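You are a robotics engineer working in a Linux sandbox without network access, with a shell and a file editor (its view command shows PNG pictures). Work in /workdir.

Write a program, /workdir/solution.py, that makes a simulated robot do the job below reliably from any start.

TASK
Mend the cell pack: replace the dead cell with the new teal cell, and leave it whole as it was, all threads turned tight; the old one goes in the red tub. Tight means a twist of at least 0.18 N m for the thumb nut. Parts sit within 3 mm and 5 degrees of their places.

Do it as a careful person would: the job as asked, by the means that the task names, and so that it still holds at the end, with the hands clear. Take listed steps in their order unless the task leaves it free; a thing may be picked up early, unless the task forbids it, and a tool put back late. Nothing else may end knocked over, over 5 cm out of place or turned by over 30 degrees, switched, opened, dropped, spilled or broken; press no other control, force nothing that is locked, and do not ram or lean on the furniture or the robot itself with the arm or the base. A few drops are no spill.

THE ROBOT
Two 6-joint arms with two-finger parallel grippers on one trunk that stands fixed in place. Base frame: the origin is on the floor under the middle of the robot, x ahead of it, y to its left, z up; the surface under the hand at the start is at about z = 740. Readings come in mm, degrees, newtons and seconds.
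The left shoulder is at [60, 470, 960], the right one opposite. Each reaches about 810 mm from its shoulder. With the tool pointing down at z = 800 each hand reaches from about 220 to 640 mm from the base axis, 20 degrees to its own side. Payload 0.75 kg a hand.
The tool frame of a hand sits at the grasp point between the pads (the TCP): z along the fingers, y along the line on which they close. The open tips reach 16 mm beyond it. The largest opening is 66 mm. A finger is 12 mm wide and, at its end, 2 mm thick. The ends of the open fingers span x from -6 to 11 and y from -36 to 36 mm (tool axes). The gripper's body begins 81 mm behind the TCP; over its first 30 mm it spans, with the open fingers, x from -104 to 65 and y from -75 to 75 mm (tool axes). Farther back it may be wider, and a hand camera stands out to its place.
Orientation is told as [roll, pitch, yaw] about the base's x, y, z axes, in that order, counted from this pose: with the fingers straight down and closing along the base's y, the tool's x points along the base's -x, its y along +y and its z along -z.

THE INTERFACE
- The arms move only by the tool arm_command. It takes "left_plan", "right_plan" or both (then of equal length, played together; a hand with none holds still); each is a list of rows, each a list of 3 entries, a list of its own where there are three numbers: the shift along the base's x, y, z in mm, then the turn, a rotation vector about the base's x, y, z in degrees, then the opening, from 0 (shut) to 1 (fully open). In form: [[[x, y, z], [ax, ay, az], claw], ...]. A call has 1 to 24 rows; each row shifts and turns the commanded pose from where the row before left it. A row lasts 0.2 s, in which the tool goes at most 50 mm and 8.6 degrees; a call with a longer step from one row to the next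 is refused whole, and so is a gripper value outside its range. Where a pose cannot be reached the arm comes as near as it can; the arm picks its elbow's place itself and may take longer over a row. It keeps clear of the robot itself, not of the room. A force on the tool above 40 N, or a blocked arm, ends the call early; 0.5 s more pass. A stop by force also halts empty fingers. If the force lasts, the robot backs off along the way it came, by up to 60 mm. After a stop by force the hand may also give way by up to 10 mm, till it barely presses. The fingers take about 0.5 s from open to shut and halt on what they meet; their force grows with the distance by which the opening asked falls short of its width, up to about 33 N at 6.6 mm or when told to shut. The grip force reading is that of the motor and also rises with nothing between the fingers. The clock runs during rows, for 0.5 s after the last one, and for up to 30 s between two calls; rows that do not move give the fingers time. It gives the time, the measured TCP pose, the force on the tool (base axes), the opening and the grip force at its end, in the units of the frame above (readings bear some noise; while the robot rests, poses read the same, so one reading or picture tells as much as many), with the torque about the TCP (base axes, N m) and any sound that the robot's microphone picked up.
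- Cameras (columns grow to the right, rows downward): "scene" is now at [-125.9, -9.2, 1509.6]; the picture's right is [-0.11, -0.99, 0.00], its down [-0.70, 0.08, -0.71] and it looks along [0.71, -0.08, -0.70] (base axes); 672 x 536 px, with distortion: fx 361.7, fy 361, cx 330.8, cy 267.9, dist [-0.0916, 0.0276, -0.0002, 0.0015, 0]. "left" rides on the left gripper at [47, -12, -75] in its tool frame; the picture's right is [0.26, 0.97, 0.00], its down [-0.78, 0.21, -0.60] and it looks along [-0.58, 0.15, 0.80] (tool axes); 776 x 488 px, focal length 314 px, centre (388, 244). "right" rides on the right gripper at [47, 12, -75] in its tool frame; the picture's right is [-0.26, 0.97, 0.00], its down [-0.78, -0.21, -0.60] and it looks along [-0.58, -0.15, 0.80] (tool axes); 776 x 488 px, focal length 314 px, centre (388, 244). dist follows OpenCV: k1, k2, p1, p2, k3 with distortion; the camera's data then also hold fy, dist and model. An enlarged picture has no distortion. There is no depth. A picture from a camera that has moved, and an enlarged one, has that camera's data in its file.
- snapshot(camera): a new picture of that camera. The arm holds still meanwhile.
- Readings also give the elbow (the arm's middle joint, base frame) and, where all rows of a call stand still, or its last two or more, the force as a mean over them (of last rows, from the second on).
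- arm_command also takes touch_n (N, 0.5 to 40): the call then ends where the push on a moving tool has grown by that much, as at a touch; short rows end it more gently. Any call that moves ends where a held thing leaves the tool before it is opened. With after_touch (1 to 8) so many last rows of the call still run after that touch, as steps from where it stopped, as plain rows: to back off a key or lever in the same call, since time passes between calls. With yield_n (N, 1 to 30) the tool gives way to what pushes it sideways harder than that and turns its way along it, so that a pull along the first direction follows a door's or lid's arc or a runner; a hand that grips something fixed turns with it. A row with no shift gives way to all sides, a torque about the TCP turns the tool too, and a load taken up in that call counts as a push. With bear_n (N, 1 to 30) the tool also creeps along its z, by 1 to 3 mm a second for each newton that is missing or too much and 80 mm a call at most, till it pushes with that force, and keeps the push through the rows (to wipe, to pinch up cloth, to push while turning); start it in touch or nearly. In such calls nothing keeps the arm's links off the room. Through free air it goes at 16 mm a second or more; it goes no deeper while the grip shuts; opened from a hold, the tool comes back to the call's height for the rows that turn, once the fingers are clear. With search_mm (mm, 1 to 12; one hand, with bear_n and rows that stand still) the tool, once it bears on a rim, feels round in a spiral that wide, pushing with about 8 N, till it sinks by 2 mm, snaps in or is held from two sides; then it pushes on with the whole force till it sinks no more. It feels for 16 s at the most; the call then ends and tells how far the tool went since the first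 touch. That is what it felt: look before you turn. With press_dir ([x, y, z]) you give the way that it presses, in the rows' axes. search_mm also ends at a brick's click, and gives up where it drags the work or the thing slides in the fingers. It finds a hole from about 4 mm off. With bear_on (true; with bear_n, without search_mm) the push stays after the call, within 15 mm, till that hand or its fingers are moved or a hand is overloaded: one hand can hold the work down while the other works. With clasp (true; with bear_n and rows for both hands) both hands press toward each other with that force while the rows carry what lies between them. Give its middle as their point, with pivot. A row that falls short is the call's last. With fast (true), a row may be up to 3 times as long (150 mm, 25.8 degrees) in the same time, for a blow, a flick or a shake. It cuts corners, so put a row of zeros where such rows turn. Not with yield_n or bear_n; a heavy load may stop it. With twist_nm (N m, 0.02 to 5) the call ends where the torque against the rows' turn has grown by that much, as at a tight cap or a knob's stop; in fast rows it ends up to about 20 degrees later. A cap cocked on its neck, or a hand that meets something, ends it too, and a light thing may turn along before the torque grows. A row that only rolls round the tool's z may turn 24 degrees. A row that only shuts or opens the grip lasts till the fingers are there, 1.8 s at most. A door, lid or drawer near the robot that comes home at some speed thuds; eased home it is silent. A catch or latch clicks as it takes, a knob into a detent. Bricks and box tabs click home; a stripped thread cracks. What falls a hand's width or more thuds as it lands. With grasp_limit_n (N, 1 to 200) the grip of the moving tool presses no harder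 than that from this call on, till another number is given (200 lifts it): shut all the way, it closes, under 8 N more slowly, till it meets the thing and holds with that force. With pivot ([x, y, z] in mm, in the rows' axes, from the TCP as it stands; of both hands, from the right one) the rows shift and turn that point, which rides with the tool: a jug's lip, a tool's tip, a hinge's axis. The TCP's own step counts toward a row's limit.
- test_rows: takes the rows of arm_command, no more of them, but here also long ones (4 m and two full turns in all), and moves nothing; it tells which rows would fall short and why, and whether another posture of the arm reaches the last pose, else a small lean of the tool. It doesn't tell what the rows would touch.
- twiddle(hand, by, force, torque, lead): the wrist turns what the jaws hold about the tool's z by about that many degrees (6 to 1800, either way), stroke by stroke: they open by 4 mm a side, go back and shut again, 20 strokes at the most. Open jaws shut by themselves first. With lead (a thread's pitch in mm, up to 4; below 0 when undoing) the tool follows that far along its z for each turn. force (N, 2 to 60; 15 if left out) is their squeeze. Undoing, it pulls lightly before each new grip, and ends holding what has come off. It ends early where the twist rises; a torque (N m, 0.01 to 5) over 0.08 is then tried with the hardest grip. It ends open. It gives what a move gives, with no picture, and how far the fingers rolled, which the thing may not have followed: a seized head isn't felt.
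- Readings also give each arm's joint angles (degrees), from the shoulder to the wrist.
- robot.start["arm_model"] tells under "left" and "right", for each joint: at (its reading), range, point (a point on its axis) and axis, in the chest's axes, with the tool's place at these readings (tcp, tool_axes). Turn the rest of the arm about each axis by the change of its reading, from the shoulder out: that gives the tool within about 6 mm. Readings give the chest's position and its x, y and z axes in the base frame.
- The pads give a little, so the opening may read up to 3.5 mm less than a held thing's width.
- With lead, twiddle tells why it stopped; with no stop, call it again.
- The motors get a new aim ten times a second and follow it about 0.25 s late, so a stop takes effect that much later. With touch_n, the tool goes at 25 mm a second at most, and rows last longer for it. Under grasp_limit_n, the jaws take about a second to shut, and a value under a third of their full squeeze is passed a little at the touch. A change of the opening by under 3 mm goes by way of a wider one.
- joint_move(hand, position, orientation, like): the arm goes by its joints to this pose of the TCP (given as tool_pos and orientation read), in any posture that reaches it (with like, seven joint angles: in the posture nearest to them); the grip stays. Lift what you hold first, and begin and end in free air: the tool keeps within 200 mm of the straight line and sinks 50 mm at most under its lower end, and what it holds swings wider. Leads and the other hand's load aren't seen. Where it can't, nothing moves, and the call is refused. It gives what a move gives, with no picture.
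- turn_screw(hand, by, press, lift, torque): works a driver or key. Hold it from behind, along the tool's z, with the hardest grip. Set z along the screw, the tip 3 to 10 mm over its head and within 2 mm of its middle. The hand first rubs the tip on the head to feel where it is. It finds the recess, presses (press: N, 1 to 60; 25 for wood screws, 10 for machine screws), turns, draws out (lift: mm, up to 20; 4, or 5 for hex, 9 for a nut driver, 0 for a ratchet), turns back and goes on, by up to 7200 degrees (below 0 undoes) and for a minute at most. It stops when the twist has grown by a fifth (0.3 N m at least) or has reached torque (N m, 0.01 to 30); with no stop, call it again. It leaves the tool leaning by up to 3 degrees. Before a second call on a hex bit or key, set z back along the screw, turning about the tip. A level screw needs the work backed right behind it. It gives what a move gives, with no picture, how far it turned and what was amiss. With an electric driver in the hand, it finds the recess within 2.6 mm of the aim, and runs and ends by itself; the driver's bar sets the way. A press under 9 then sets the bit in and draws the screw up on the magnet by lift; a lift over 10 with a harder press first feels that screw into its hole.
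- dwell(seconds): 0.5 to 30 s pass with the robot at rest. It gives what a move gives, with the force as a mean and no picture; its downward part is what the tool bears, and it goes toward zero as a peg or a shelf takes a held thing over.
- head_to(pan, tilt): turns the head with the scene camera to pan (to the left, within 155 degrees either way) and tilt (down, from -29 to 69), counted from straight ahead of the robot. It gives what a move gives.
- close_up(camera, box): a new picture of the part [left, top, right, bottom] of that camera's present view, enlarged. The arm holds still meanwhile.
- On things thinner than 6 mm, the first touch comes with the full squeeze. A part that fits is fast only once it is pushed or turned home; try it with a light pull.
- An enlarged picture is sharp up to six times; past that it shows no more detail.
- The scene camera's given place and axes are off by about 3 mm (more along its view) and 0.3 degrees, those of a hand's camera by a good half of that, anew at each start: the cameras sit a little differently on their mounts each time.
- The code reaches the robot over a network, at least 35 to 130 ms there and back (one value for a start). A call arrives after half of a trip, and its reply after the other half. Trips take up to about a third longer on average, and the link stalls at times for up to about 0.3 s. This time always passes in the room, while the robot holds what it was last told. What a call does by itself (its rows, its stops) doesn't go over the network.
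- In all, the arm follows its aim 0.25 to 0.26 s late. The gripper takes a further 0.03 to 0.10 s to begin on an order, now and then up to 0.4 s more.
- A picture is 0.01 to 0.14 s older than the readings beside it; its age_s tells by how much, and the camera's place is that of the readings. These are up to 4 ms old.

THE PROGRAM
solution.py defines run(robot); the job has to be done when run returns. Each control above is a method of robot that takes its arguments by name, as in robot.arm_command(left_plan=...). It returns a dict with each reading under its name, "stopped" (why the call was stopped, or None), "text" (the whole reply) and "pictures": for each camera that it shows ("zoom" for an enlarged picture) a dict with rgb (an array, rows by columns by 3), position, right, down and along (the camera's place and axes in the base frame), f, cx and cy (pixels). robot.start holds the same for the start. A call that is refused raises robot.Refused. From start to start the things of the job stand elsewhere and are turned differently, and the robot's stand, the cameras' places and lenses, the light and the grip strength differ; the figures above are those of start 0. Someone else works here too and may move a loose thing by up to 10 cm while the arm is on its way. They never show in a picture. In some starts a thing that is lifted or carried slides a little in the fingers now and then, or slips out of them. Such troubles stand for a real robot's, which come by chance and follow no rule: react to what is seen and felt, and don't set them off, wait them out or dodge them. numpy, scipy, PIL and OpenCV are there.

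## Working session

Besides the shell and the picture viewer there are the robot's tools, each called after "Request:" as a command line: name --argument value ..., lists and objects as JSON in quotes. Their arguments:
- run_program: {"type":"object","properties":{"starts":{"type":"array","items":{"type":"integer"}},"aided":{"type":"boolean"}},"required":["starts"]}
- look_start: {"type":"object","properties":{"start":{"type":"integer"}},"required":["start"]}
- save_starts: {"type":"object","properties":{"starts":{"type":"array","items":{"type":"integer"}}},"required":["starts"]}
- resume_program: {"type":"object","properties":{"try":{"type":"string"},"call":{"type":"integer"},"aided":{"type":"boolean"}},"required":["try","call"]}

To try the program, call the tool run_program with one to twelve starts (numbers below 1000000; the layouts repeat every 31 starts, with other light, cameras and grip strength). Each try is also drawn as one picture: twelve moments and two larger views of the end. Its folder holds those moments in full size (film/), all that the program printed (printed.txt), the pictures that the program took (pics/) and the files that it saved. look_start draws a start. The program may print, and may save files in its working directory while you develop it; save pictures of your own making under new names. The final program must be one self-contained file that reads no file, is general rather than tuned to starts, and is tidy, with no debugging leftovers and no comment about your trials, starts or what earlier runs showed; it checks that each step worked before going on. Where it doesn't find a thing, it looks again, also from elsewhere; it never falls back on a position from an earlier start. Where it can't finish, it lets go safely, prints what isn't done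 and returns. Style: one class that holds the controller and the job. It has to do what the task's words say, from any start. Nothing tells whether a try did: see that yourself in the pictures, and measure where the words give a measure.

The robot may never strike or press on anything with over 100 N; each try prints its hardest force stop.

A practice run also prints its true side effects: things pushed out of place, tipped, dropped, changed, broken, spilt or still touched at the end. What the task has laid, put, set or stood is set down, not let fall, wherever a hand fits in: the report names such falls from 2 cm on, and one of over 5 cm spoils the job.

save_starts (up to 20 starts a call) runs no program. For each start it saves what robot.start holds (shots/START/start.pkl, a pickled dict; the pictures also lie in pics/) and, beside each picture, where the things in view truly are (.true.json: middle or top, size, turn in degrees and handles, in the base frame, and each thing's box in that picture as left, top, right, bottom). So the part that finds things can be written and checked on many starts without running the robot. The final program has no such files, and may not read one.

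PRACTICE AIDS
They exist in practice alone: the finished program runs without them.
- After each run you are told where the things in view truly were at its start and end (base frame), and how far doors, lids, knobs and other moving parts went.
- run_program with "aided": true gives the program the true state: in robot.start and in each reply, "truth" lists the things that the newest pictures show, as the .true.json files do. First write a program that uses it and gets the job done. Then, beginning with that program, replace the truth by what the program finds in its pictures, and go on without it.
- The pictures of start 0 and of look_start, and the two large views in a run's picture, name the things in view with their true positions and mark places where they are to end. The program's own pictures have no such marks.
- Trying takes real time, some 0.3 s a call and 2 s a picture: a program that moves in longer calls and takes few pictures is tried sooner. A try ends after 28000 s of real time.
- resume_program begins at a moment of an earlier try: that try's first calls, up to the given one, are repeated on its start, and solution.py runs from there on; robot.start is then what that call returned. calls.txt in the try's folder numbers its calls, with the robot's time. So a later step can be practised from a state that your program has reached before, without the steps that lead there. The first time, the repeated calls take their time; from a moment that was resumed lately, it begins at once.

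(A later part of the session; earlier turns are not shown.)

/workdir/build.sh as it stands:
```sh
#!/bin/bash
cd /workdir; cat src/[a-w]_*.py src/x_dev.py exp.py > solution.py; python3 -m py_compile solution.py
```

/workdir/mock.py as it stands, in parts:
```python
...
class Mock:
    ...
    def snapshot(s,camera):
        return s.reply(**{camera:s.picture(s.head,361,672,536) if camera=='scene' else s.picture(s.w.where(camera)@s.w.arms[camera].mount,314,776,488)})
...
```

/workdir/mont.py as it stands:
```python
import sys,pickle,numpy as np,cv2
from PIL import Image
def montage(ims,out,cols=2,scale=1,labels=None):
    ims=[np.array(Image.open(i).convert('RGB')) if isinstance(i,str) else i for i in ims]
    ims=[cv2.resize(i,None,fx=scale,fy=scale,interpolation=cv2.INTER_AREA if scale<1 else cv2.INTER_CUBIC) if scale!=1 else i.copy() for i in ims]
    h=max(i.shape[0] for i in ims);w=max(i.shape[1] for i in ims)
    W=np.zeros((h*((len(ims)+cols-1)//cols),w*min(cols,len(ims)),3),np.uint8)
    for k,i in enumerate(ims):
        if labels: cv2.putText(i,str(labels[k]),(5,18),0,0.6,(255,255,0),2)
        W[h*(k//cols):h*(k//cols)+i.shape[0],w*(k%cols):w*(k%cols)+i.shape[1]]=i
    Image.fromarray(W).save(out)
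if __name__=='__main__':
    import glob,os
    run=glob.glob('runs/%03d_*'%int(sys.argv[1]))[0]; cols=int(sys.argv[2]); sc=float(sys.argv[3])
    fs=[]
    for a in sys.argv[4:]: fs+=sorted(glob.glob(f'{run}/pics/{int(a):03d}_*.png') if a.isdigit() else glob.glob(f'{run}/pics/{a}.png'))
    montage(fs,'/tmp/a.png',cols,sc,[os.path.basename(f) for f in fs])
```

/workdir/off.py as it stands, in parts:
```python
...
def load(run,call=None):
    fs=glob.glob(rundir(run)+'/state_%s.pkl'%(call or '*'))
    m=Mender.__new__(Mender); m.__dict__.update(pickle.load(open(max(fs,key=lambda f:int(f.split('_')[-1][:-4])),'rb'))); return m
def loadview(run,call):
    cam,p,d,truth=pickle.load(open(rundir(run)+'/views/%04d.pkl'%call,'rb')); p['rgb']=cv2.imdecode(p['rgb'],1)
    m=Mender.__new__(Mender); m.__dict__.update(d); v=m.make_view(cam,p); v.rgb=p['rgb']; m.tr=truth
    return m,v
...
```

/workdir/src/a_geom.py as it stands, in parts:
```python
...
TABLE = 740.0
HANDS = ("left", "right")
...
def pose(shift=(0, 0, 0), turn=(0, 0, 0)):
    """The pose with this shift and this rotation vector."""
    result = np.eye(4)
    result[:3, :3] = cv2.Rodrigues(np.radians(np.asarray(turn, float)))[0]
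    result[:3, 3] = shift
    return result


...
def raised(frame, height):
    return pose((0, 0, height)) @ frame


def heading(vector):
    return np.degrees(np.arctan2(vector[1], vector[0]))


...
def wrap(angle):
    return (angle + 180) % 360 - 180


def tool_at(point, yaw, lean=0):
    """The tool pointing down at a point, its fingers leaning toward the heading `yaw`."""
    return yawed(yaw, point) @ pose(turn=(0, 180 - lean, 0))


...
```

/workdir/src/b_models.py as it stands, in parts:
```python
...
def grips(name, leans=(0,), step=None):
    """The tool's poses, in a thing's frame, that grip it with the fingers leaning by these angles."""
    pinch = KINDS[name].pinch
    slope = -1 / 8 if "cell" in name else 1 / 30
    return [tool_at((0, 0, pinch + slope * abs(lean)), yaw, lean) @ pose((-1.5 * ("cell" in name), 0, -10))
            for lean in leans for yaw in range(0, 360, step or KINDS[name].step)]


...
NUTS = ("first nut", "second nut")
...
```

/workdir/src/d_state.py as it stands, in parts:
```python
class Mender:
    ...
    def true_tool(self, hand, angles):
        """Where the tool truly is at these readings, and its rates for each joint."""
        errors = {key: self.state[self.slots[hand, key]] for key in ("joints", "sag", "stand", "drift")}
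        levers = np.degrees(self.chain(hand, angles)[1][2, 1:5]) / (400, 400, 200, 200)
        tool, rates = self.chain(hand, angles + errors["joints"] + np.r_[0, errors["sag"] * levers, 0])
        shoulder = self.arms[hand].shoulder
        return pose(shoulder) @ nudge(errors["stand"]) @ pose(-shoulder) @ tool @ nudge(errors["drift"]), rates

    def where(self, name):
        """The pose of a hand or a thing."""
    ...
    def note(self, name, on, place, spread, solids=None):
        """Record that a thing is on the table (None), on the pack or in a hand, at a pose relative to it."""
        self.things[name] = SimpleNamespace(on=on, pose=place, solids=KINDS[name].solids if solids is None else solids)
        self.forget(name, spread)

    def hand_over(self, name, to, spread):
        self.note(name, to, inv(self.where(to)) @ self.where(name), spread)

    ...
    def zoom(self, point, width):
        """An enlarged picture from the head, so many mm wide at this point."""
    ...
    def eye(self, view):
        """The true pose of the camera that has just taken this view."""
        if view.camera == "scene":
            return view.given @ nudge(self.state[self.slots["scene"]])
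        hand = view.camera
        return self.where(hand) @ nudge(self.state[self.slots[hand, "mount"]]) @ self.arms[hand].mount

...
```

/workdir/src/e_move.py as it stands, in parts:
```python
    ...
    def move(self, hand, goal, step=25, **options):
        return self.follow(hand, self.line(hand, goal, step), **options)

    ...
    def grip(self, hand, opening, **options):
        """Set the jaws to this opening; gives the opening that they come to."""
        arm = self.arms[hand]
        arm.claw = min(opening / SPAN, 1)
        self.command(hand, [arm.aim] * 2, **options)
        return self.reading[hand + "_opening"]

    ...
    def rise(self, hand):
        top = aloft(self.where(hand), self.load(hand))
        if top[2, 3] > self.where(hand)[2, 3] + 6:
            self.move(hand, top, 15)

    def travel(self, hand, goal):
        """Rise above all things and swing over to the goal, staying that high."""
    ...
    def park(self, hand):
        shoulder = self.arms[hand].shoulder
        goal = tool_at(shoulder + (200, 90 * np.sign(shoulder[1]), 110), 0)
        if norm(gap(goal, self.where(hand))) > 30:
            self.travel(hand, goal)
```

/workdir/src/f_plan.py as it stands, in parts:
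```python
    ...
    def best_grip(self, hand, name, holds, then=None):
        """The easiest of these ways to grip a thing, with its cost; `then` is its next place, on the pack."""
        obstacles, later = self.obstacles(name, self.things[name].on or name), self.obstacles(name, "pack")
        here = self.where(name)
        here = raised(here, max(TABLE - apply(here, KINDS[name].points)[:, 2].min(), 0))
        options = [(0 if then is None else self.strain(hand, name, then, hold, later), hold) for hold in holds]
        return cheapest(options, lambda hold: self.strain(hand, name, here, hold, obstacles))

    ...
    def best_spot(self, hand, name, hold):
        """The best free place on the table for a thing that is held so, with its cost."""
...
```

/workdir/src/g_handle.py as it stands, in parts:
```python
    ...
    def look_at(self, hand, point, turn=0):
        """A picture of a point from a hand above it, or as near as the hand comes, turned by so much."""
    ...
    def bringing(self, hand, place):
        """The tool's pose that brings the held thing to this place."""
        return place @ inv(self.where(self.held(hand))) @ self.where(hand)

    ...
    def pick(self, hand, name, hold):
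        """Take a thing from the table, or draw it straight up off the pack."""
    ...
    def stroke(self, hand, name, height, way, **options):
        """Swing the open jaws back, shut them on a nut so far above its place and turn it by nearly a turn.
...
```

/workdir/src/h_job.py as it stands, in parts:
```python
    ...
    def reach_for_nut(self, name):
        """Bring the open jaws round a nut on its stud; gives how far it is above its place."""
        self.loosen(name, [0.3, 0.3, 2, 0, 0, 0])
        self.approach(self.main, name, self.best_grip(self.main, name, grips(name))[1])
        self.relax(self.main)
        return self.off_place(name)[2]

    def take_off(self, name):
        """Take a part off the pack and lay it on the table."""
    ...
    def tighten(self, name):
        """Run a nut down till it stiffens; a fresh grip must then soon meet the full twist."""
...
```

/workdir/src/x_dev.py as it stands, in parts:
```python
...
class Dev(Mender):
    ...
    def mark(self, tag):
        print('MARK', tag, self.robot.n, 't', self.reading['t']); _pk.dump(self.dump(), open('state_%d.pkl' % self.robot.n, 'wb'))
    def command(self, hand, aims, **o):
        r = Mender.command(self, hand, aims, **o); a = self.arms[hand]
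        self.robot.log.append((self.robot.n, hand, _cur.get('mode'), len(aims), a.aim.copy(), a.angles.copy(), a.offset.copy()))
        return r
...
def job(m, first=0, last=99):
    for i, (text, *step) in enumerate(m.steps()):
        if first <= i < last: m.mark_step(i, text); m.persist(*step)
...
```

Request:
run_program --starts '[0,3,4,6,7,8,9,10,11,12,13,14]' --aided true

```text
start 0: the program ran to its end; ended at 923 s after 446 calls; force stops 0; side effects: none; picture: runs/027_start0/film.png
truly, at the start (base frame, mm): cell pack base middle [522.0, 136.0, 794.0], turned -93.0 degrees; teal cell middle [526.0, 201.0, 785.0], turned -93.0 degrees; teal cell middle [524.0, 175.0, 785.0], turned -93.0 degrees; teal cell middle [523.0, 149.0, 785.0], turned -93.0 degrees; teal cell middle [671.0, -154.0, 772.0], turned 57.0 degrees; teal cell middle [520.0, 97.0, 785.0], turned -93.0 degrees; teal cell middle [518.0, 71.0, 785.0], turned -93.0 degrees; cell spacer middle [522.0, 136.0, 805.0], turned -93.0 degrees; charge board middle [521.0, 136.0, 823.0], turned -93.0 degrees; pack cover middle [522.0, 136.0, 832.0], turned -93.0 degrees; thumb nut middle [528.0, 231.0, 844.0], turned -93.0 degrees; thumb nut middle [516.0, 40.0, 844.0], turned -93.0 degrees; dead cell middle [521.0, 123.0, 785.0], turned -93.0 degrees; red tub top [531.0, -73.0, 744.0], turned -9.0 degrees; reject tub middle [531.0, -73.0, 757.0], turned -9.0 degrees; turbine casing middle [412.0, 425.0, 762.0], turned 180.0 degrees
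truly, at the end (base frame, mm): cell pack base middle [521.0, 141.0, 794.0], turned -93.0 degrees; teal cell middle [525.0, 205.0, 785.0], turned -93.0 degrees; teal cell middle [523.0, 180.0, 785.0], turned -93.0 degrees; teal cell middle [522.0, 154.0, 785.0], turned -93.0 degrees; teal cell middle [520.0, 128.0, 785.0], turned 52.0 degrees; teal cell middle [519.0, 102.0, 785.0], turned -93.0 degrees; teal cell middle [517.0, 76.0, 785.0], turned -93.0 degrees; cell spacer middle [520.0, 141.0, 805.0], turned -93.0 degrees; charge board middle [520.0, 140.0, 823.0], turned -93.0 degrees; pack cover middle [520.0, 141.0, 832.0], turned -93.0 degrees; thumb nut middle [526.0, 237.0, 844.0], turned 177.0 degrees; thumb nut middle [515.0, 45.0, 844.0], turned -123.0 degrees; dead cell middle [542.0, -86.0, 753.0], turned 60.0 degrees; red tub top [531.0, -73.0, 744.0], turned -9.0 degrees; reject tub middle [531.0, -73.0, 757.0], turned -9.0 degrees; leaflet middle [814.0, 87.0, 873.0], turned -93.0 degrees

start 3: the program ran to its end; ended at 905 s after 436 calls; force stops 0; side effects: none; picture: runs/027_start3/film.png
truly, at the start (base frame, mm): cell pack base middle [499.0, 179.0, 794.0], turned -79.0 degrees; teal cell middle [486.0, 242.0, 785.0], turned -79.0 degrees; teal cell middle [491.0, 217.0, 785.0], turned -79.0 degrees; teal cell middle [496.0, 191.0, 785.0], turned -79.0 degrees; teal cell middle [596.0, 44.0, 772.0], turned -41.0 degrees; teal cell middle [506.0, 140.0, 785.0], turned -79.0 degrees; teal cell middle [511.0, 115.0, 785.0], turned -79.0 degrees; cell spacer middle [499.0, 179.0, 805.0], turned -79.0 degrees; charge board middle [498.0, 179.0, 823.0], turned -79.0 degrees; pack cover middle [499.0, 179.0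, 832.0], turned -79.0 degrees; thumb nut middle [481.0, 273.0, 844.0], turned -79.0 degrees; thumb nut middle [516.0, 84.0, 844.0], turned -79.0 degrees; dead cell middle [501.0, 166.0, 785.0], turned -79.0 degrees; red tub top [382.0, -128.0, 744.0], turned -90.0 degrees; reject tub middle [382.0, -128.0, 757.0], turned -90.0 degrees; cell holder middle [537.0, -128.0, 750.0], turned -90.0 degrees
truly, at the end (base frame, mm): cell pack base middle [496.0, 184.0, 794.0], turned -79.0 degrees; teal cell middle [484.0, 248.0, 785.0], turned -79.0 degrees; teal cell middle [489.0, 222.0, 785.0], turned -79.0 degrees; teal cell middle [494.0, 197.0, 785.0], turned -79.0 degrees; teal cell middle [499.0, 171.0, 785.0], turned 148.0 degrees; teal cell middle [504.0, 146.0, 785.0], turned -79.0 degrees; teal cell middle [509.0, 121.0, 785.0], turned -79.0 degrees; cell spacer middle [496.0, 184.0, 805.0], turned -79.0 degrees; charge board middle [496.0, 183.0, 823.0], turned -79.0 degrees; pack cover middle [496.0, 184.0, 832.0], turned -79.0 degrees; thumb nut middle [478.0, 278.0, 844.0], turned 159.0 degrees; thumb nut middle [515.0, 90.0, 844.0], turned -126.0 degrees; dead cell middle [380.0, -144.0, 753.0], turned 178.0 degrees; red tub top [382.0, -128.0, 744.0], turned -90.0 degrees; leaflet middle [789.0, 45.0, 873.0], turned -80.0 degrees; cell holder middle [537.0, -128.0, 750.0], turned -90.0 degrees

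start 4: the program ran to its end; ended at 890 s after 429 calls; force stops 0; side effects: none; picture: runs/027_start4/film.png
truly, at the start (base frame, mm): cell pack base middle [401.0, 121.0, 794.0], turned -56.0 degrees; teal cell middle [365.0, 175.0, 785.0], turned -56.0 degrees; teal cell middle [379.0, 153.0, 785.0], turned -56.0 degrees; teal cell middle [394.0, 131.0, 785.0], turned -56.0 degrees; teal cell middle [397.0, -44.0, 772.0], turned -13.0 degrees; teal cell middle [423.0, 88.0, 785.0], turned -56.0 degrees; teal cell middle [437.0, 67.0, 785.0], turned -56.0 degrees; cell spacer middle [401.0, 121.0, 805.0], turned -56.0 degrees; charge board middle [400.0, 120.0, 823.0], turned -56.0 degrees; pack cover middle [401.0, 121.0, 832.0], turned -56.0 degrees; thumb nut middle [347.0, 200.0, 844.0], turned -56.0 degrees; thumb nut middle [454.0, 41.0, 844.0], turned -56.0 degrees; dead cell middle [408.0, 110.0, 785.0], turned -56.0 degrees; red tub top [382.0, -228.0, 744.0], turned -90.0 degrees; reject tub middle [382.0, -228.0, 757.0], turned -90.0 degrees; cell holder middle [537.0, -228.0, 750.0], turned -90.0 degrees
truly, at the end (base frame, mm): cell pack base middle [399.0, 128.0, 794.0], turned -56.0 degrees; teal cell middle [362.0, 182.0, 785.0], turned -56.0 degrees; teal cell middle [377.0, 160.0, 785.0], turned -56.0 degrees; teal cell middle [391.0, 139.0, 785.0], turned -56.0 degrees; teal cell middle [406.0, 117.0, 785.0], turned -20.0 degrees; teal cell middle [421.0, 96.0, 785.0], turned -56.0 degrees; teal cell middle [435.0, 74.0, 785.0], turned -56.0 degrees; cell spacer middle [399.0, 128.0, 805.0], turned -56.0 degrees; charge board middle [398.0, 128.0, 823.0], turned -56.0 degrees; pack cover middle [399.0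, 128.0, 832.0], turned -56.0 degrees; thumb nut middle [345.0, 207.0, 844.0], turned 169.0 degrees; thumb nut middle [452.0, 48.0, 844.0], turned -24.0 degrees; dead cell middle [378.0, -227.0, 753.0], turned 13.0 degrees; red tub top [382.0, -228.0, 744.0], turned -90.0 degrees; turbine casing middle [362.0, 425.0, 762.0], turned 180.0 degrees; turbine cover middle [527.0, 415.0, 751.0], turned 0.0 degrees

start 6: the program ran to its end; ended at 60 s after 28 calls; force stops 0; side effects: none; picture: runs/027_start6/film.png
truly, at the start (base frame, mm): cell pack base middle [427.0, 100.0, 794.0], turned -79.0 degrees; teal cell middle [414.0, 164.0, 785.0], turned -79.0 degrees; teal cell middle [419.0, 139.0, 785.0], turned -79.0 degrees; teal cell middle [424.0, 113.0, 785.0], turned -79.0 degrees; teal cell middle [572.0, -11.0, 772.0], turned 123.0 degrees; teal cell middle [434.0, 62.0, 785.0], turned -79.0 degrees; teal cell middle [440.0, 37.0, 785.0], turned -79.0 degrees; cell spacer middle [427.0, 100.0, 805.0], turned -79.0 degrees; charge board middle [426.0, 100.0, 823.0], turned -79.0 degrees; pack cover middle [427.0, 100.0, 832.0], turned -79.0 degrees; thumb nut middle [408.0, 194.0, 844.0], turned -79.0 degrees; thumb nut middle [446.0, 6.0, 844.0], turned -79.0 degrees; dead cell middle [429.0, 88.0, 785.0], turned -79.0 degrees; red tub top [382.0, -128.0, 744.0], turned -90.0 degrees; reject tub middle [382.0, -128.0, 757.0], turned -90.0 degrees; cell holder middle [537.0, -128.0, 750.0], turned -90.0 degrees
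truly, at the end (base frame, mm): cell pack base middle [387.0, 156.0, 794.0], turned -79.0 degrees; teal cell middle [375.0, 220.0, 785.0], turned -79.0 degrees; teal cell middle [380.0, 195.0, 785.0], turned -79.0 degrees; teal cell middle [385.0, 169.0, 785.0], turned -79.0 degrees; teal cell middle [572.0, -11.0, 772.0], turned 123.0 degrees; teal cell middle [395.0, 118.0, 785.0], turned -79.0 degrees; teal cell middle [400.0, 92.0, 785.0], turned -79.0 degrees; cell spacer middle [387.0, 156.0, 805.0], turned -79.0 degrees; charge board middle [387.0, 156.0, 823.0], turned -79.0 degrees; pack cover middle [387.0, 156.0, 832.0], turned -79.0 degrees; thumb nut middle [369.0, 251.0, 844.0], turned -79.0 degrees; thumb nut middle [406.0, 62.0, 844.0], turned -79.0 degrees; dead cell middle [390.0, 144.0, 785.0], turned -79.0 degrees; red tub top [382.0, -128.0, 744.0], turned -90.0 degrees; reject tub middle [382.0, -128.0, 757.0], turned -90.0 degrees; cell holder middle [537.0, -128.0, 750.0], turned -90.0 degrees
EXC RuntimeError('the new cell is out of reach')

start 7: the program ran to its end; ended at 944 s after 436 calls; force stops 0; side effects: none; picture: runs/027_start7/film.png
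truly, at the start (base frame, mm): cell pack base middle [401.0, 105.0, 794.0], turned -102.0 degrees; teal cell middle [414.0, 169.0, 785.0], turned -102.0 degrees; teal cell middle [409.0, 143.0, 785.0], turned -102.0 degrees; teal cell middle [404.0, 118.0, 785.0], turned -102.0 degrees; teal cell middle [484.0, -93.0, 772.0], turned -130.0 degrees; teal cell middle [393.0, 67.0, 785.0], turned -102.0 degrees; teal cell middle [388.0, 42.0, 785.0], turned -102.0 degrees; cell spacer middle [401.0, 105.0, 805.0], turned -102.0 degrees; charge board middle [401.0, 105.0, 823.0], turned -102.0 degrees; pack cover middle [401.0, 105.0, 832.0], turned -102.0 degrees; thumb nut middle [420.0, 199.0, 844.0], turned -102.0 degrees; thumb nut middle [382.0, 11.0, 844.0], turned -102.0 degrees; dead cell middle [398.0, 93.0, 785.0], turned -102.0 degrees; red tub top [382.0, -228.0, 744.0], turned -90.0 degrees; reject tub middle [382.0, -228.0, 757.0], turned -90.0 degrees; turbine casing middle [362.0, 425.0, 762.0], turned 180.0 degrees
truly, at the end (base frame, mm): cell pack base middle [400.0, 110.0, 794.0], turned -101.0 degrees; teal cell middle [412.0, 174.0, 785.0], turned -101.0 degrees; teal cell middle [407.0, 148.0, 785.0], turned -101.0 degrees; teal cell middle [402.0, 123.0, 785.0], turned -101.0 degrees; teal cell middle [398.0, 98.0, 785.0], turned -129.0 degrees; teal cell middle [392.0, 72.0, 785.0], turned -101.0 degrees; teal cell middle [387.0, 47.0, 785.0], turned -101.0 degrees; cell spacer middle [400.0, 111.0, 805.0], turned -101.0 degrees; charge board middle [399.0, 111.0, 823.0], turned -101.0 degrees; pack cover middle [400.0, 110.0, 832.0], turned -101.0 degrees; thumb nut middle [418.0, 204.0, 844.0], turned 121.0 degrees; thumb nut middle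 [381.0, 16.0, 844.0], turned -36.0 degrees; dead cell middle [376.0, -227.0, 753.0], turned -165.0 degrees; red tub top [382.0, -228.0, 744.0], turned -90.0 degrees; turbine casing middle [362.0, 425.0, 762.0], turned 180.0 degrees; turbine cover middle [527.0, 415.0, 751.0], turned 0.0 degrees

start 8: the program ran to its end; ended at 932 s after 460 calls; force stops 0; side effects: none; picture: runs/027_start8/film.png
truly, at the start (base frame, mm): cell pack base middle [497.0, 155.0, 794.0], turned -76.0 degrees; teal cell middle [481.0, 218.0, 785.0], turned -76.0 degrees; teal cell middle [487.0, 193.0, 785.0], turned -76.0 degrees; teal cell middle [494.0, 168.0, 785.0], turned -76.0 degrees; teal cell middle [593.0, -54.0, 772.0], turned -11.0 degrees; teal cell middle [506.0, 118.0, 785.0], turned -76.0 degrees; teal cell middle [513.0, 92.0, 785.0], turned -76.0 degrees; cell spacer middle [497.0, 155.0, 805.0], turned -76.0 degrees; charge board middle [496.0, 155.0, 823.0], turned -76.0 degrees; pack cover middle [497.0, 155.0, 832.0], turned -76.0 degrees; thumb nut middle [473.0, 248.0, 844.0], turned -76.0 degrees; thumb nut middle [520.0, 62.0, 844.0], turned -76.0 degrees; dead cell middle [500.0, 143.0, 785.0], turned -76.0 degrees; red tub top [382.0, -78.0, 744.0], turned -90.0 degrees; reject tub middle [382.0, -78.0, 757.0], turned -90.0 degrees; cell holder middle [537.0, -78.0, 750.0], turned -90.0 degrees
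truly, at the end (base frame, mm): cell pack base middle [495.0, 160.0, 794.0], turned -74.0 degrees; teal cell middle [477.0, 222.0, 785.0], turned -74.0 degrees; teal cell middle [484.0, 198.0, 785.0], turned -74.0 degrees; teal cell middle [491.0, 173.0, 785.0], turned -74.0 degrees; teal cell middle [499.0, 148.0, 785.0], turned 25.0 degrees; teal cell middle [505.0, 123.0, 785.0], turned -74.0 degrees; teal cell middle [512.0, 98.0, 785.0], turned -74.0 degrees; cell spacer middle [495.0, 160.0, 805.0], turned -74.0 degrees; charge board middle [494.0, 160.0, 823.0], turned -74.0 degrees; pack cover middle [495.0, 160.0, 832.0], turned -74.0 degrees; thumb nut middle [468.0, 253.0, 844.0], turned 178.0 degrees; thumb nut middle [521.0, 68.0, 844.0], turned 90.0 degrees; dead cell middle [373.0, -97.0, 753.0], turned 171.0 degrees; red tub top [382.0, -78.0, 744.0], turned -90.0 degrees; leaflet middle [751.0, 98.0, 873.0], turned -80.0 degrees; cell holder middle [537.0, -78.0, 750.0], turned -90.0 degrees

start 9: the program ran to its end; ended at 926 s after 448 calls; force stops 0; side effects: none; picture: runs/027_start9/film.png
truly, at the start (base frame, mm): cell pack base middle [496.0, 202.0, 794.0], turned -43.0 degrees; teal cell middle [449.0, 246.0, 785.0], turned -43.0 degrees; teal cell middle [468.0, 229.0, 785.0], turned -43.0 degrees; teal cell middle [487.0, 211.0, 785.0], turned -43.0 degrees; teal cell middle [529.0, 8.0, 772.0], turned -175.0 degrees; teal cell middle [525.0, 176.0, 785.0], turned -43.0 degrees; teal cell middle [544.0, 158.0, 785.0], turned -43.0 degrees; cell spacer middle [496.0, 202.0, 805.0], turned -43.0 degrees; charge board middle [496.0, 202.0, 823.0], turned -43.0 degrees; pack cover middle [496.0, 202.0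, 832.0], turned -43.0 degrees; thumb nut middle [426.0, 267.0, 844.0], turned -43.0 degrees; thumb nut middle [567.0, 137.0, 844.0], turned -43.0 degrees; dead cell middle [506.0, 193.0, 785.0], turned -43.0 degrees; red tub top [382.0, -128.0, 744.0], turned -90.0 degrees; reject tub middle [382.0, -128.0, 757.0], turned -90.0 degrees; cell holder middle [537.0, -128.0, 750.0], turned -90.0 degrees
truly, at the end (base frame, mm): cell pack base middle [491.0, 206.0, 794.0], turned -42.0 degrees; teal cell middle [443.0, 249.0, 785.0], turned -42.0 degrees; teal cell middle [462.0, 232.0, 785.0], turned -42.0 degrees; teal cell middle [481.0, 215.0, 785.0], turned -42.0 degrees; teal cell middle [501.0, 197.0, 785.0], turned 57.0 degrees; teal cell middle [520.0, 180.0, 785.0], turned -42.0 degrees; teal cell middle [540.0, 162.0, 785.0], turned -42.0 degrees; cell spacer middle [491.0, 206.0, 805.0], turned -42.0 degrees; charge board middle [490.0, 205.0, 823.0], turned -42.0 degrees; pack cover middle [491.0, 205.0, 832.0], turned -42.0 degrees; thumb nut middle [419.0, 270.0, 844.0], turned -103.0 degrees; thumb nut middle [562.0, 142.0, 844.0], turned -72.0 degrees; dead cell middle [384.0, -149.0, 753.0], turned -3.0 degrees; red tub top [382.0, -128.0, 744.0], turned -90.0 degrees; leaflet middle [745.0, 152.0, 873.0], turned -92.0 degrees; turbine cover middle [527.0, 515.0, 751.0], turned 0.0 degrees

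start 10: the program ran to its end; ended at 950 s after 442 calls; force stops 0; side effects: none; picture: runs/027_start10/film.png
truly, at the start (base frame, mm): cell pack base middle [549.0, 216.0, 794.0], turned -122.0 degrees; teal cell middle [584.0, 271.0, 785.0], turned -122.0 degrees; teal cell middle [570.0, 249.0, 785.0], turned -122.0 degrees; teal cell middle [556.0, 227.0, 785.0], turned -122.0 degrees; teal cell middle [558.0, 29.0, 772.0], turned -151.0 degrees; teal cell middle [529.0, 183.0, 785.0], turned -122.0 degrees; teal cell middle [515.0, 161.0, 785.0], turned -122.0 degrees; cell spacer middle [549.0, 216.0, 805.0], turned -122.0 degrees; charge board middle [549.0, 216.0, 823.0], turned -122.0 degrees; pack cover middle [549.0, 216.0, 832.0], turned -122.0 degrees; thumb nut middle [600.0, 298.0, 844.0], turned -122.0 degrees; thumb nut middle [498.0, 135.0, 844.0], turned -122.0 degrees; dead cell middle [543.0, 205.0, 785.0], turned -122.0 degrees; red tub top [432.0, -128.0, 744.0], turned -90.0 degrees; reject tub middle [432.0, -128.0, 757.0], turned -90.0 degrees; cell holder middle [587.0, -128.0, 750.0], turned -90.0 degrees
truly, at the end (base frame, mm): cell pack base middle [541.0, 215.0, 794.0], turned -122.0 degrees; teal cell middle [575.0, 270.0, 785.0], turned -122.0 degrees; teal cell middle [562.0, 248.0, 785.0], turned -122.0 degrees; teal cell middle [548.0, 227.0, 785.0], turned -122.0 degrees; teal cell middle [534.0, 204.0, 785.0], turned -122.0 degrees; teal cell middle [521.0, 182.0, 785.0], turned -122.0 degrees; teal cell middle [507.0, 160.0, 785.0], turned -122.0 degrees; cell spacer middle [540.0, 215.0, 805.0], turned -122.0 degrees; charge board middle [541.0, 216.0, 823.0], turned -122.0 degrees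; pack cover middle [541.0, 215.0, 832.0], turned -122.0 degrees; thumb nut middle [592.0, 297.0, 844.0], turned 143.0 degrees; thumb nut middle [490.0, 134.0, 844.0], turned 122.0 degrees; dead cell middle [434.0, -139.0, 753.0], turned -179.0 degrees; red tub top [432.0, -128.0, 744.0], turned -90.0 degrees; turbine cover middle [577.0, 515.0, 751.0], turned 0.0 degrees; turbine casing middle [412.0, 525.0, 762.0], turned -180.0 degrees

start 11: the program ran to its end; ended at 929 s after 443 calls; force stops 0; side effects: none; picture: runs/027_start11/film.png
truly, at the start (base frame, mm): cell pack base middle [434.0, 95.0, 794.0], turned -131.0 degrees; teal cell middle [477.0, 144.0, 785.0], turned -131.0 degrees; teal cell middle [460.0, 125.0, 785.0], turned -131.0 degrees; teal cell middle [443.0, 105.0, 785.0], turned -131.0 degrees; teal cell middle [530.0, -115.0, 772.0], turned 168.0 degrees; teal cell middle [408.0, 66.0, 785.0], turned -131.0 degrees; teal cell middle [391.0, 47.0, 785.0], turned -131.0 degrees; cell spacer middle [434.0, 95.0, 805.0], turned -131.0 degrees; charge board middle [434.0, 96.0, 823.0], turned -131.0 degrees; pack cover middle [434.0, 95.0, 832.0], turned -131.0 degrees; thumb nut middle [498.0, 167.0, 844.0], turned -131.0 degrees; thumb nut middle [370.0, 23.0, 844.0], turned -131.0 degrees; dead cell middle [425.0, 86.0, 785.0], turned -131.0 degrees; red tub top [399.0, -161.0, 744.0], turned -110.0 degrees; reject tub middle [399.0, -161.0, 757.0], turned -110.0 degrees; turbine casing middle [362.0, 425.0, 762.0], turned 180.0 degrees
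truly, at the end (base frame, mm): cell pack base middle [434.0, 96.0, 794.0], turned -132.0 degrees; teal cell middle [477.0, 145.0, 785.0], turned -132.0 degrees; teal cell middle [460.0, 125.0, 785.0], turned -132.0 degrees; teal cell middle [443.0, 106.0, 785.0], turned -132.0 degrees; teal cell middle [425.0, 86.0, 785.0], turned -40.0 degrees; teal cell middle [408.0, 67.0, 785.0], turned -132.0 degrees; teal cell middle [391.0, 48.0, 785.0], turned -132.0 degrees; cell spacer middle [434.0, 96.0, 805.0], turned -132.0 degrees; charge board middle [434.0, 96.0, 823.0], turned -132.0 degrees; pack cover middle [434.0, 96.0, 832.0], turned -132.0 degrees; thumb nut middle [370.0, 25.0, 844.0], turned 148.0 degrees; dead cell middle [411.0, -174.0, 753.0], turned 17.0 degrees; red tub top [399.0, -161.0, 744.0], turned -110.0 degrees; reject tub middle [399.0, -161.0, 757.0], turned -110.0 degrees; cell holder middle [537.0, -228.0, 750.0], turned -90.0 degrees; leaflet middle [734.0, 105.0, 873.0], turned -86.0 degrees

start 12: the program ran to its end; ended at 963 s after 474 calls; force stops 0; side effects: none; picture: runs/027_start12/film.png
truly, at the start (base frame, mm): cell pack base middle [465.0, 239.0, 794.0], turned -99.0 degrees; teal cell middle [475.0, 303.0, 785.0], turned -99.0 degrees; teal cell middle [471.0, 278.0, 785.0], turned -99.0 degrees; teal cell middle [467.0, 252.0, 785.0], turned -99.0 degrees; teal cell middle [575.0, 134.0, 772.0], turned 104.0 degrees; teal cell middle [458.0, 201.0, 785.0], turned -99.0 degrees; teal cell middle [454.0, 175.0, 785.0], turned -99.0 degrees; cell spacer middle [465.0, 239.0, 805.0], turned -99.0 degrees; charge board middle [464.0, 239.0, 823.0], turned -99.0 degrees; pack cover middle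 [465.0, 239.0, 832.0], turned -99.0 degrees; thumb nut middle [480.0, 334.0, 844.0], turned -99.0 degrees; thumb nut middle [449.0, 144.0, 844.0], turned -99.0 degrees; dead cell middle [463.0, 226.0, 785.0], turned -99.0 degrees; red tub top [432.0, -78.0, 744.0], turned -90.0 degrees; reject tub middle [432.0, -78.0, 757.0], turned -90.0 degrees; cell holder middle [587.0, -78.0, 750.0], turned -90.0 degrees
truly, at the end (base frame, mm): cell pack base middle [467.0, 240.0, 794.0], turned -100.0 degrees; teal cell middle [478.0, 304.0, 785.0], turned -100.0 degrees; teal cell middle [474.0, 278.0, 785.0], turned -100.0 degrees; teal cell middle [469.0, 253.0, 785.0], turned -100.0 degrees; teal cell middle [465.0, 228.0, 785.0], turned 38.0 degrees; teal cell middle [460.0, 202.0, 785.0], turned -100.0 degrees; teal cell middle [455.0, 176.0, 785.0], turned -100.0 degrees; cell spacer middle [467.0, 241.0, 805.0], turned -100.0 degrees; charge board middle [466.0, 240.0, 823.0], turned -100.0 degrees; pack cover middle [467.0, 240.0, 832.0], turned -100.0 degrees; thumb nut middle [484.0, 335.0, 844.0], turned -76.0 degrees; thumb nut middle [449.0, 146.0, 844.0], turned 145.0 degrees; dead cell middle [434.0, -100.0, 753.0], turned -7.0 degrees; red tub top [432.0, -78.0, 744.0], turned -90.0 degrees; reject tub middle [432.0, -78.0, 757.0], turned -90.0 degrees; cell holder middle [587.0, -78.0, 750.0], turned -90.0 degrees

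start 13: the program ran to its end; ended at 881 s after 430 calls; force stops 0; side effects: none; picture: runs/027_start13/film.png
truly, at the start (base frame, mm): cell pack base middle [526.0, 211.0, 794.0], turned -68.0 degrees; teal cell middle [501.0, 271.0, 785.0], turned -68.0 degrees; teal cell middle [511.0, 247.0, 785.0], turned -68.0 degrees; teal cell middle [521.0, 223.0, 785.0], turned -68.0 degrees; teal cell middle [580.0, 24.0, 772.0], turned 15.0 degrees; teal cell middle [540.0, 175.0, 785.0], turned -68.0 degrees; teal cell middle [550.0, 150.0, 785.0], turned -68.0 degrees; cell spacer middle [526.0, 211.0, 805.0], turned -68.0 degrees; charge board middle [525.0, 210.0, 823.0], turned -68.0 degrees; pack cover middle [526.0, 211.0, 832.0], turned -68.0 degrees; thumb nut middle [489.0, 299.0, 844.0], turned -68.0 degrees; thumb nut middle [562.0, 122.0, 844.0], turned -68.0 degrees; dead cell middle [531.0, 199.0, 785.0], turned -68.0 degrees; red tub top [447.0, -20.0, 744.0], turned 59.0 degrees; reject tub middle [447.0, -20.0, 757.0], turned 59.0 degrees; cell holder middle [587.0, -128.0, 750.0], turned -90.0 degrees
truly, at the end (base frame, mm): cell pack base middle [521.0, 215.0, 794.0], turned -68.0 degrees; teal cell middle [497.0, 275.0, 785.0], turned -68.0 degrees; teal cell middle [507.0, 251.0, 785.0], turned -68.0 degrees; teal cell middle [516.0, 227.0, 785.0], turned -68.0 degrees; teal cell middle [526.0, 203.0, 785.0], turned 79.0 degrees; teal cell middle [536.0, 179.0, 785.0], turned -68.0 degrees; teal cell middle [546.0, 155.0, 785.0], turned -68.0 degrees; cell spacer middle [521.0, 215.0, 805.0], turned -68.0 degrees; charge board middle [521.0, 215.0, 823.0], turned -68.0 degrees; pack cover middle [522.0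, 215.0, 832.0], turned -68.0 degrees; thumb nut middle [485.0, 304.0, 844.0], turned -133.0 degrees; thumb nut middle [557.0, 126.0, 844.0], turned -47.0 degrees; dead cell middle [459.0, -28.0, 753.0], turned 76.0 degrees; red tub top [447.0, -20.0, 744.0], turned 59.0 degrees; reject tub middle [447.0, -20.0, 757.0], turned 59.0 degrees; turbine cover middle [577.0, 515.0, 751.0], turned 0.0 degrees

start 14: the program ran to its end; ended at 948 s after 448 calls; force stops 0; side effects: none; picture: runs/027_start14/film.png
truly, at the start (base frame, mm): cell pack base middle [442.0, 135.0, 794.0], turned -95.0 degrees; teal cell middle [448.0, 200.0, 785.0], turned -95.0 degrees; teal cell middle [445.0, 174.0, 785.0], turned -95.0 degrees; teal cell middle [443.0, 148.0, 785.0], turned -95.0 degrees; teal cell middle [527.0, -71.0, 772.0], turned -83.0 degrees; teal cell middle [438.0, 96.0, 785.0], turned -95.0 degrees; teal cell middle [436.0, 70.0, 785.0], turned -95.0 degrees; cell spacer middle [442.0, 135.0, 805.0], turned -95.0 degrees; charge board middle [441.0, 135.0, 823.0], turned -95.0 degrees; pack cover middle [442.0, 135.0, 832.0], turned -95.0 degrees; thumb nut middle [451.0, 231.0, 844.0], turned -95.0 degrees; thumb nut middle [433.0, 40.0, 844.0], turned -95.0 degrees; dead cell middle [441.0, 122.0, 785.0], turned -95.0 degrees; red tub top [382.0, -178.0, 744.0], turned -90.0 degrees; reject tub middle [382.0, -178.0, 757.0], turned -90.0 degrees; turbine casing middle [362.0, 475.0, 762.0], turned 180.0 degrees
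truly, at the end (base frame, mm): cell pack base middle [439.0, 140.0, 794.0], turned -95.0 degrees; teal cell middle [445.0, 205.0, 785.0], turned -95.0 degrees; teal cell middle [443.0, 179.0, 785.0], turned -95.0 degrees; teal cell middle [440.0, 153.0, 785.0], turned -96.0 degrees; teal cell middle [438.0, 128.0, 785.0], turned -110.0 degrees; teal cell middle [435.0, 101.0, 785.0], turned -96.0 degrees; teal cell middle [433.0, 76.0, 785.0], turned -95.0 degrees; cell spacer middle [439.0, 141.0, 805.0], turned -95.0 degrees; charge board middle [439.0, 140.0, 823.0], turned -95.0 degrees; pack cover middle [439.0, 140.0, 832.0], turned -95.0 degrees; thumb nut middle [448.0, 236.0, 844.0], turned 172.0 degrees; thumb nut middle [430.0, 45.0, 844.0], turned 170.0 degrees; dead cell middle [394.0, -189.0, 753.0], turned -165.0 degrees; red tub top [382.0, -178.0, 744.0], turned -90.0 degrees; leaflet middle [724.0, 79.0, 873.0], turned -84.0 degrees; reject tub middle [382.0, -178.0, 757.0], turned -90.0 degrees
```

```bash
cd /workdir; W=110 ./br 27
```

```text
== 027_start0
MARK end 446 t 923.4
cpu 120.234918887
== 027_start10
MARK end 442 t 950.2
cpu 135.136893296
== 027_start11
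MARK end 443 t 928.5
cpu 111.974353719
== 027_start12
MARK 7 take off the board 150 t 345.2
 ! 164 arm_command stopped in row 7 (left hand): the held thing left the tool; the commanded pose is now the m
the board has slipped from the fingers; trying again
MARK 12 fit the first nut 278 t 562.2
the first nut is not where it was; trying again
MARK end 474 t 963.1
cpu 113.546963281
== 027_start13
MARK end 430 t 881.2
cpu 105.143180086
== 027_start14
MARK end 448 t 948.4
cpu 116.479784047
== 027_start3
MARK end 436 t 905.4
cpu 118.793840536
== 027_start4
MARK end 429 t 890.3
cpu 97.17981528
== 027_start6
MARK 3 bring the new cell within reach 28 t 59.7
 raise RuntimeError("the %s is out of reach" % name)
RuntimeError: the new cell is out of reach
MARK end 28 t 59.7
cpu 19.630789507
== 027_start7
MARK end 436 t 944.1
cpu 115.184138828
== 027_start8
MARK 5 take off the second nut 103 t 228.0
the pack is not where it was; trying again
MARK end 460 t 931.5
cpu 120.077199532
== 027_start9
MARK end 448 t 926.0
cpu 121.935609078
```

```bash
cd /workdir && cat > ev <<'E'
#!/usr/bin/env python3
# ev RUN: surprising fits
import sys,glob,re
for d in sorted(glob.glob('/workdir/runs/%03d_start*'%int(sys.argv[1])),key=lambda d:int(d.split('start')[1])):
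    out=[];step=0;dips={}
    for l in open(d+'/log.txt'):
        if l.startswith('MARK') and l.split()[1]!='end': step=int(l.split()[1])
        if l.startswith('  dip'): dips[step]=dips.get(step,0)+1
        m=re.match(r'  fit (\d+) (\w+) ([a-z ]+) (\d+) ([\d.]+) (WIDE)? *\[(.*)\]',l)
        if m and step>1 and m[3] not in('left','right'):
            v=[float(x) for x in m[7].split()]
            if (m[2]!='right' and (max(map(abs,v[:3]))>float(sys.argv[2] if len(sys.argv)>2 else 4) or max(map(abs,v[3:5]))>5)) or m[6] or float(m[5])<.6: out.append('   %d/%s %s %s %s %s %s %s'%(step,m[1],m[2][0],m[3],m[4],m[5],'W' if m[6] else '',' '.join('%.0f'%x for x in v)))
    print(d.split('/')[-1],'dips',*dips.values())
    for o in out[:9]: print(o)
E
chmod +x ev; ./ev 27; ./lg 27_12 | awk '/MARK 7/,/MARK 8/' | cut -c1-110
```

```text
027_start0 dips 1 1 1 1 1
027_start3 dips 1 1 1 1 1
   3/45 l new cell 52 0.84 W -1 0 -1 -1 -2 0
   5/130 s pack 664 0.85  2 -8 -0 0 -0 4
   8/199 l dead cell 37 0.67 W -0 0 -0 0 0 -0
027_start4 dips 1 1 1 1 1
   9/217 l new cell 37 0.91 W -2 0 -0 0 1 0
027_start6 dips
027_start7 dips 1 1 1 1 1
   8/204 l dead cell 69 0.93 W -3 0 1 0 2 -0
   9/226 l new cell 51 1.00 W -0 2 -0 2 0 -0
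   10/239 l board 85 0.75 W -0 0 -0 -0 -0 -0
027_start8 dips 1 1 1 1 1
   5/134 s pack 757 0.86 W 4 -24 -0 0 0 12
   5/145 l second nut 59 1.00  -0 0 5 -0 -0 0
   7/196 l board 152 0.88 W -0 -0 1 -0 1 -0
   9/251 l new cell 51 0.96 W 0 2 -1 2 -0 0
   10/275 l board 179 0.91 W -0 -0 1 -0 0 0
027_start9 dips 1 1 2 1 1
   8/193 s tub 236 0.57  -1 -0 -0 -0 0 -0
   8/195 s tub 527 0.85 W 8 -0 -0 -0 -0 0
   11/275 l pack 15 0.53  0 -0 0 -0 -0 0
027_start10 dips 2 1 1 1 1
   8/199 l dead cell 23 0.54  0 -0 -0 -0 -0 0
027_start11 dips 1 1 1 1 1
   9/223 l new cell 63 0.88 W 0 -3 -1 -2 -1 -0
027_start12 dips 1 1 1 1 1
   4/76 l first nut 44 1.00 W -0 0 -3 -0 2 0
   8/191 l dead cell 35 0.65 W -2 -0 1 0 1 -0
   12/284 l first nut 0 0.00  0 0 0 -0 0 -0
   12/285 s first nut 2 0.19 W 8 17 0 0 -0 0
   12/291 s first nut 14 0.59  -0 1 0 -0 -0 0
   12/291 s first nut 12 0.49  -0 -0 -2 0 0 -0
027_start13 dips 1 1 1 1 1
   9/221 l new cell 46 0.93 W -1 -1 -1 -1 1 0
027_start14 dips 1 1 1 1 1
   9/229 l new cell 45 0.91 W -1 1 -1 1 1 0
   10/244 l board 21 0.37  -0 0 -0 0 0 -0
MARK 7 take off the board 150 t 345.2
 fit 155 left pack 217 0.82 [0.3 0.2 0. 0. -0. 0.]
 fit 157 left pack 260 0.85 [-0. -0.1 -0. 0. 0. 0.]
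 fit 157 left board 92 0.74 [0.1 0. -0. -0. 0. -0.]
 settle 158 0 [0.7 0.4 -1.1] [0.7 0.4 -1.1 -0.1 -0.1 0.3]
 approach 158 left board [463. 238. 836.] yaw -99 lean 0 [29. 31. 89. 1. 60. -68.] 3.7s
 seize 159 27.5 33.3 0.0s
 fit 162 left board 165 0.89 [0.5 -0.6 -0.6 -0.1 -0.1 -0.1]
 best_spot 162 left board 0.7 [365. 235. 740.] yaw -105 lean 0 0.4s
 ! 164 arm_command stopped in row 7 (left hand): the held thing left the tool; the commanded pose is now the m
the board has slipped from the fingers; trying again
 fit 171 scene board 108 0.70 [0.5 -0.7 -0.2 -0. 0. -0.1]
 fit 171 scene board 153 0.83 [-0.5 0.6 -0.2 0. -0. -0.1]
 fit 171 scene board 93 0.69 [-0.2 0.2 0.1 -0. -0. 0.1]
 fit 171 scene board 114 0.77 [0.2 -0.1 0.1 0. 0. 0.1]
 fit 171 scene board 153 0.83 [-0.5 0.6 -0.2 0. -0. -0.1]
MARK 8 put the dead cell in the tub 171 t 382.4
```

```bash
cd /workdir && cat > tw <<'E'
#!/usr/bin/env python3
import sys,glob,re
for d in sorted(glob.glob('/workdir/runs/%03d_start*'%int(sys.argv[1])),key=lambda d:int(d.split('start')[1])):
    out=[];want=0;n=0;un=[]
    for l in open(d+'/log.txt'):
        if 'torque grew' in l: want=1
        m=re.match(r'  roll .*J6 (\S+) Mz (\S+) o (\S+)',l)
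        if m and float(m[3])<30: n+=1
        if m and want==1: out.append('%d:%s/%s'%(n,m[1],m[2])); want=2; n=0
        m=re.match(r'  fit (\d+) (\w+) pack .*\[(.*)\]',l)
        if m and want==2: out[-1]+='(%.0f)'%float(m[3].split()[5]); want=0
        elif m and n>1: un.append('%.0f'%float(m[3].split()[5])); n=0
        if l.startswith('MARK'): n=0
    print(d.split('start')[-1],*un,'|',*out)
E
chmod +x tw; ./tw 27; python3 -c "
from off import *
L=pickle.load(open('runs/027_start12/moves.pkl','rb')); m=load((27,12),171)
for n,h,mode,k,aim,ang,off in L:
    if 159<=n<=165: print(n,k,m.true_tool(h,ang)[0][:3,3])
for n in (162,171,277,284,291):
    try: m,v=loadview((27,12),n)
    except: continue
    print(n,[(t['name'],t['centre'],t['yaw'],t.get('tilt')) for t in m.tr if t['name'] in ('charge board','thumb nut')])
"; grep -E "^ *(159|16[0-4]) " runs/027_start12/calls.txt | tr '\n' ' '
```

```text
0 -0 -0 | 7:-48/-0.33(-1) 1:153/-0.34(-0) 7:-56/-0.27(-0) 1:142/-0.35(0)
3 -0 4 | 7:-113/-0.21(-1) 1:140/-0.33(-0) 7:-48/-0.22(-0) 1:141/-0.29(-0)
4 0 -0 | 7:-88/-0.26(-0) 1:147/-0.33(-0) 7:-114/-0.31(-0) 1:156/-0.43(0)
6 |
7 0 -0 | 7:-122/-0.3(-0) 1:134/-0.33(-0) 7:-51/-0.25(0) 1:151/-0.39(0)
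8 0 12 -0 | 7:-56/-0.21(-1) 1:140/-0.39(0) 7:-114/-0.33(-1) 1:154/-0.38(-0)
9 0 0 | 7:-117/-0.3(0) 1:153/-0.19(-0) 7:-78/-0.21(-0) 1:157/-0.35(-0)
10 0 0 | 7:-49/-0.14(-1) 1:146/-0.29(-1) 7:-49/-0.17(0) 1:149/-0.37(-1)
11 -0 -0 | 7:-117/-0.25(-0) 1:146/-0.32(0) 7:-52/-0.16(-0) 1:156/-0.28(-0)
12 0 0 | 7:-65/-0.14(-1) 1:137/-0.39(0) 7:-120/-0.25(-0) 1:141/-0.36(-0)
13 -0 2 | 7:-56/-0.21(-0) 1:151/-0.4(0) 7:-56/-0.21(-0) 1:157/-0.25(0)
14 0 -0 | 7:-75/-0.31(-1) 1:159/-0.42(0) 7:-94/-0.26(-1) 1:143/-0.32(-0)
159 2 [ 463.13  237.72  835.83]
160 11 [ 463.01  238.12  871.68]
161 3 [ 463.01  238.01  892.66]
163 7 [ 364.62  235.43  892.73]
165 2 [ 359.78  237.33  786.54]
162 [('charge board', [464.0, 239.0, 880.0], -99.0, 0), ('thumb nut', [351.0, 42.0, 747.0], 120.0, 0), ('thumb nut', [578.0, 367.0, 747.0], -96.0, 0)]
171 [('charge board', [361.0, 237.0, 745.0], -106.0, 0), ('thumb nut', [351.0, 42.0, 747.0], 120.0, 0), ('thumb nut', [578.0, 367.0, 747.0], -96.0, 0)]
284 [('charge board', [465.0, 238.0, 823.0], -99.0, 0), ('thumb nut', [362.0, 102.0, 747.0], 118.0, 0), ('thumb nut', [578.0, 367.0, 747.0], -96.0, 0)]
291 [('charge board', [465.0, 238.0, 823.0], -99.0, 0), ('thumb nut', [368.0, 137.0, 747.0], 121.0, 0), ('thumb nut', [578.0, 367.0, 747.0], -96.0, 0)]
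159 363.7 s arm_command 160 366.5 s arm_command 161 367.7 s arm_command 162 367.7 s snapshot 163 371.5 s arm_command 164 373.7 s arm_command 
```

```bash
cd /workdir && cat > t23.py <<'E'
from off import *
from PIL import Image
m=load((27,6),28); name='new cell'; print(m.where(name))
for hand,lean in itertools.product(HANDS,range(0,61,12)):
    c,h=m.best_grip(hand,name,grips(name,[lean])); print(hand,lean,c, h is not None and m.best_spot(hand,name,h)[0])
E
python3 t23.py; ./lg 27_6 | grep -E "new cell" | head
```

```text
[[  0.00   0.04   1.00 559.19]
 [ -0.00   1.00  -0.04 -10.91]
 [ -1.00  -0.00   0.00 751.07]
 [  0.00   0.00   0.00   1.00]]
left 0 inf False
left 12 inf False
left 24 inf False
left 36 inf False
left 48 inf False
left 60 inf False
right 0 inf False
right 12 inf False
right 24 inf False
right 36 inf False
right 48 inf False
right 60 inf False
 fit 9 scene new cell 55 1.00 [-5.7 -0.2 0.3 0. 0. -0.]
 fit 9 scene new cell 55 1.00 [5.7 0.2 0.3 -0. -0. -0.]
 fit 9 scene new cell 53 1.00 [-1.6 0.2 -5. 0.9 0. -0.]
 fit 9 scene new cell 61 1.00 [-2. 0.8 5.5 0.9 -0. 0.]
 fit 9 scene new cell 61 1.00 [-2. 0.8 5.5 0.9 -0. 0.]
MARK 3 bring the new cell within reach 28 t 59.7
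RuntimeError: the new cell is out of reach
```

```bash
cd /workdir && python3 -c "
from off import *
m,v=loadview((27,12),291)
print([t for t in m.tr if t['name'] in ('dead cell',)])"; cat > exp.py <<'E'
RESUME=None
def near(m,name,p):
    c=[t for t in m.robot.truth if t['name']==name]; return min(c,key=lambda t:norm(np.array(t['centre'])-p))
def loose(m,name):
    m.robot.snapshot(camera='scene'); c=[t for t in m.robot.truth if t['name']==name]; t=min(c,key=lambda t:t['centre'][2]); print('LOOSE',m.robot.n,name,t['centre'],t['yaw'],t.get('tilt')); return t
def shoot(m,t):
    h=m.main; p=np.array(t['centre']); m.zoom(p,200); print('SHOOT',m.robot.n)
    for turn in (0,90,-90):
        try: m.look_at(h,p,turn)
        except Mishap as e: print(e)
def experiment(m):
    job(m,0,4); h=m.main; a=m.arms[h]
    for name in NUTS:
        m.reach_for_nut(name); y0=near(m,'thumb nut',m.where(name)[:3,3])['yaw']
        m.stroke(h,name,0,1); m.grip(h,44); m.rise(h); m.tighten(name)
        rel=lambda: wrap(near(m,'thumb nut',m.where(name)[:3,3])['yaw']-near(m,'pack cover',np.zeros(3))['yaw'])
        print('TIGHTENED',name,rel())
        m.reach_for_nut(name); m.grip(h,0)
        for i in range(9):
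            m.command(h,[a.aim-np.eye(6)[5]*1.5]*4); Mz=m.reading[h+'_moment'][2]; m.robot.snapshot(camera=h); print('PROBE',i,Mz,'%.1f'%a.angles[5],rel())
        m.grip(h,44); m.rise(h)
    m.mark('drop')
    for name,tn,turns in (('new cell','teal cell',(0,0,30)),('first nut','thumb nut',(0,0,0,50)),('second nut','thumb nut',(0,0,-50))):
        if name in NUTS: m.take_off(name)
        for turn in turns:
            m.pick(h,name,m.best_grip(h,name,grips(name))[1]); place=m.best_spot(h,name,inv(m.where(name))@m.where(h))[1]
            g=m.bringing(h,raised(place,50)); yaw=heading(g[:3,3]-a.shoulder); g=tool_at(g[:3,3]+(0,0,15*(turn!=0)),yaw,abs(turn))
            m.travel(h,g); m.move(h,g); m.hand_over(name,None,[5]*6); m.grip(h,60); m.rise(h); m.park(h); t=loose(m,tn)
            if t.get('tilt',0)>10: shoot(m,t); break
            m.note(name,None,pose((*t['centre'][:2],TABLE)),[3,3,.1,.1,.1,.1])
E
./build.sh
```

```text
[{'name': 'dead cell', 'centre': [434.0, -100.0, 753.0], 'size': [18.0, 18.0, 65.0], 'yaw': -7.0, 'tilt': 90, 'foot_top_z': [744.0, 762.0]}]
```

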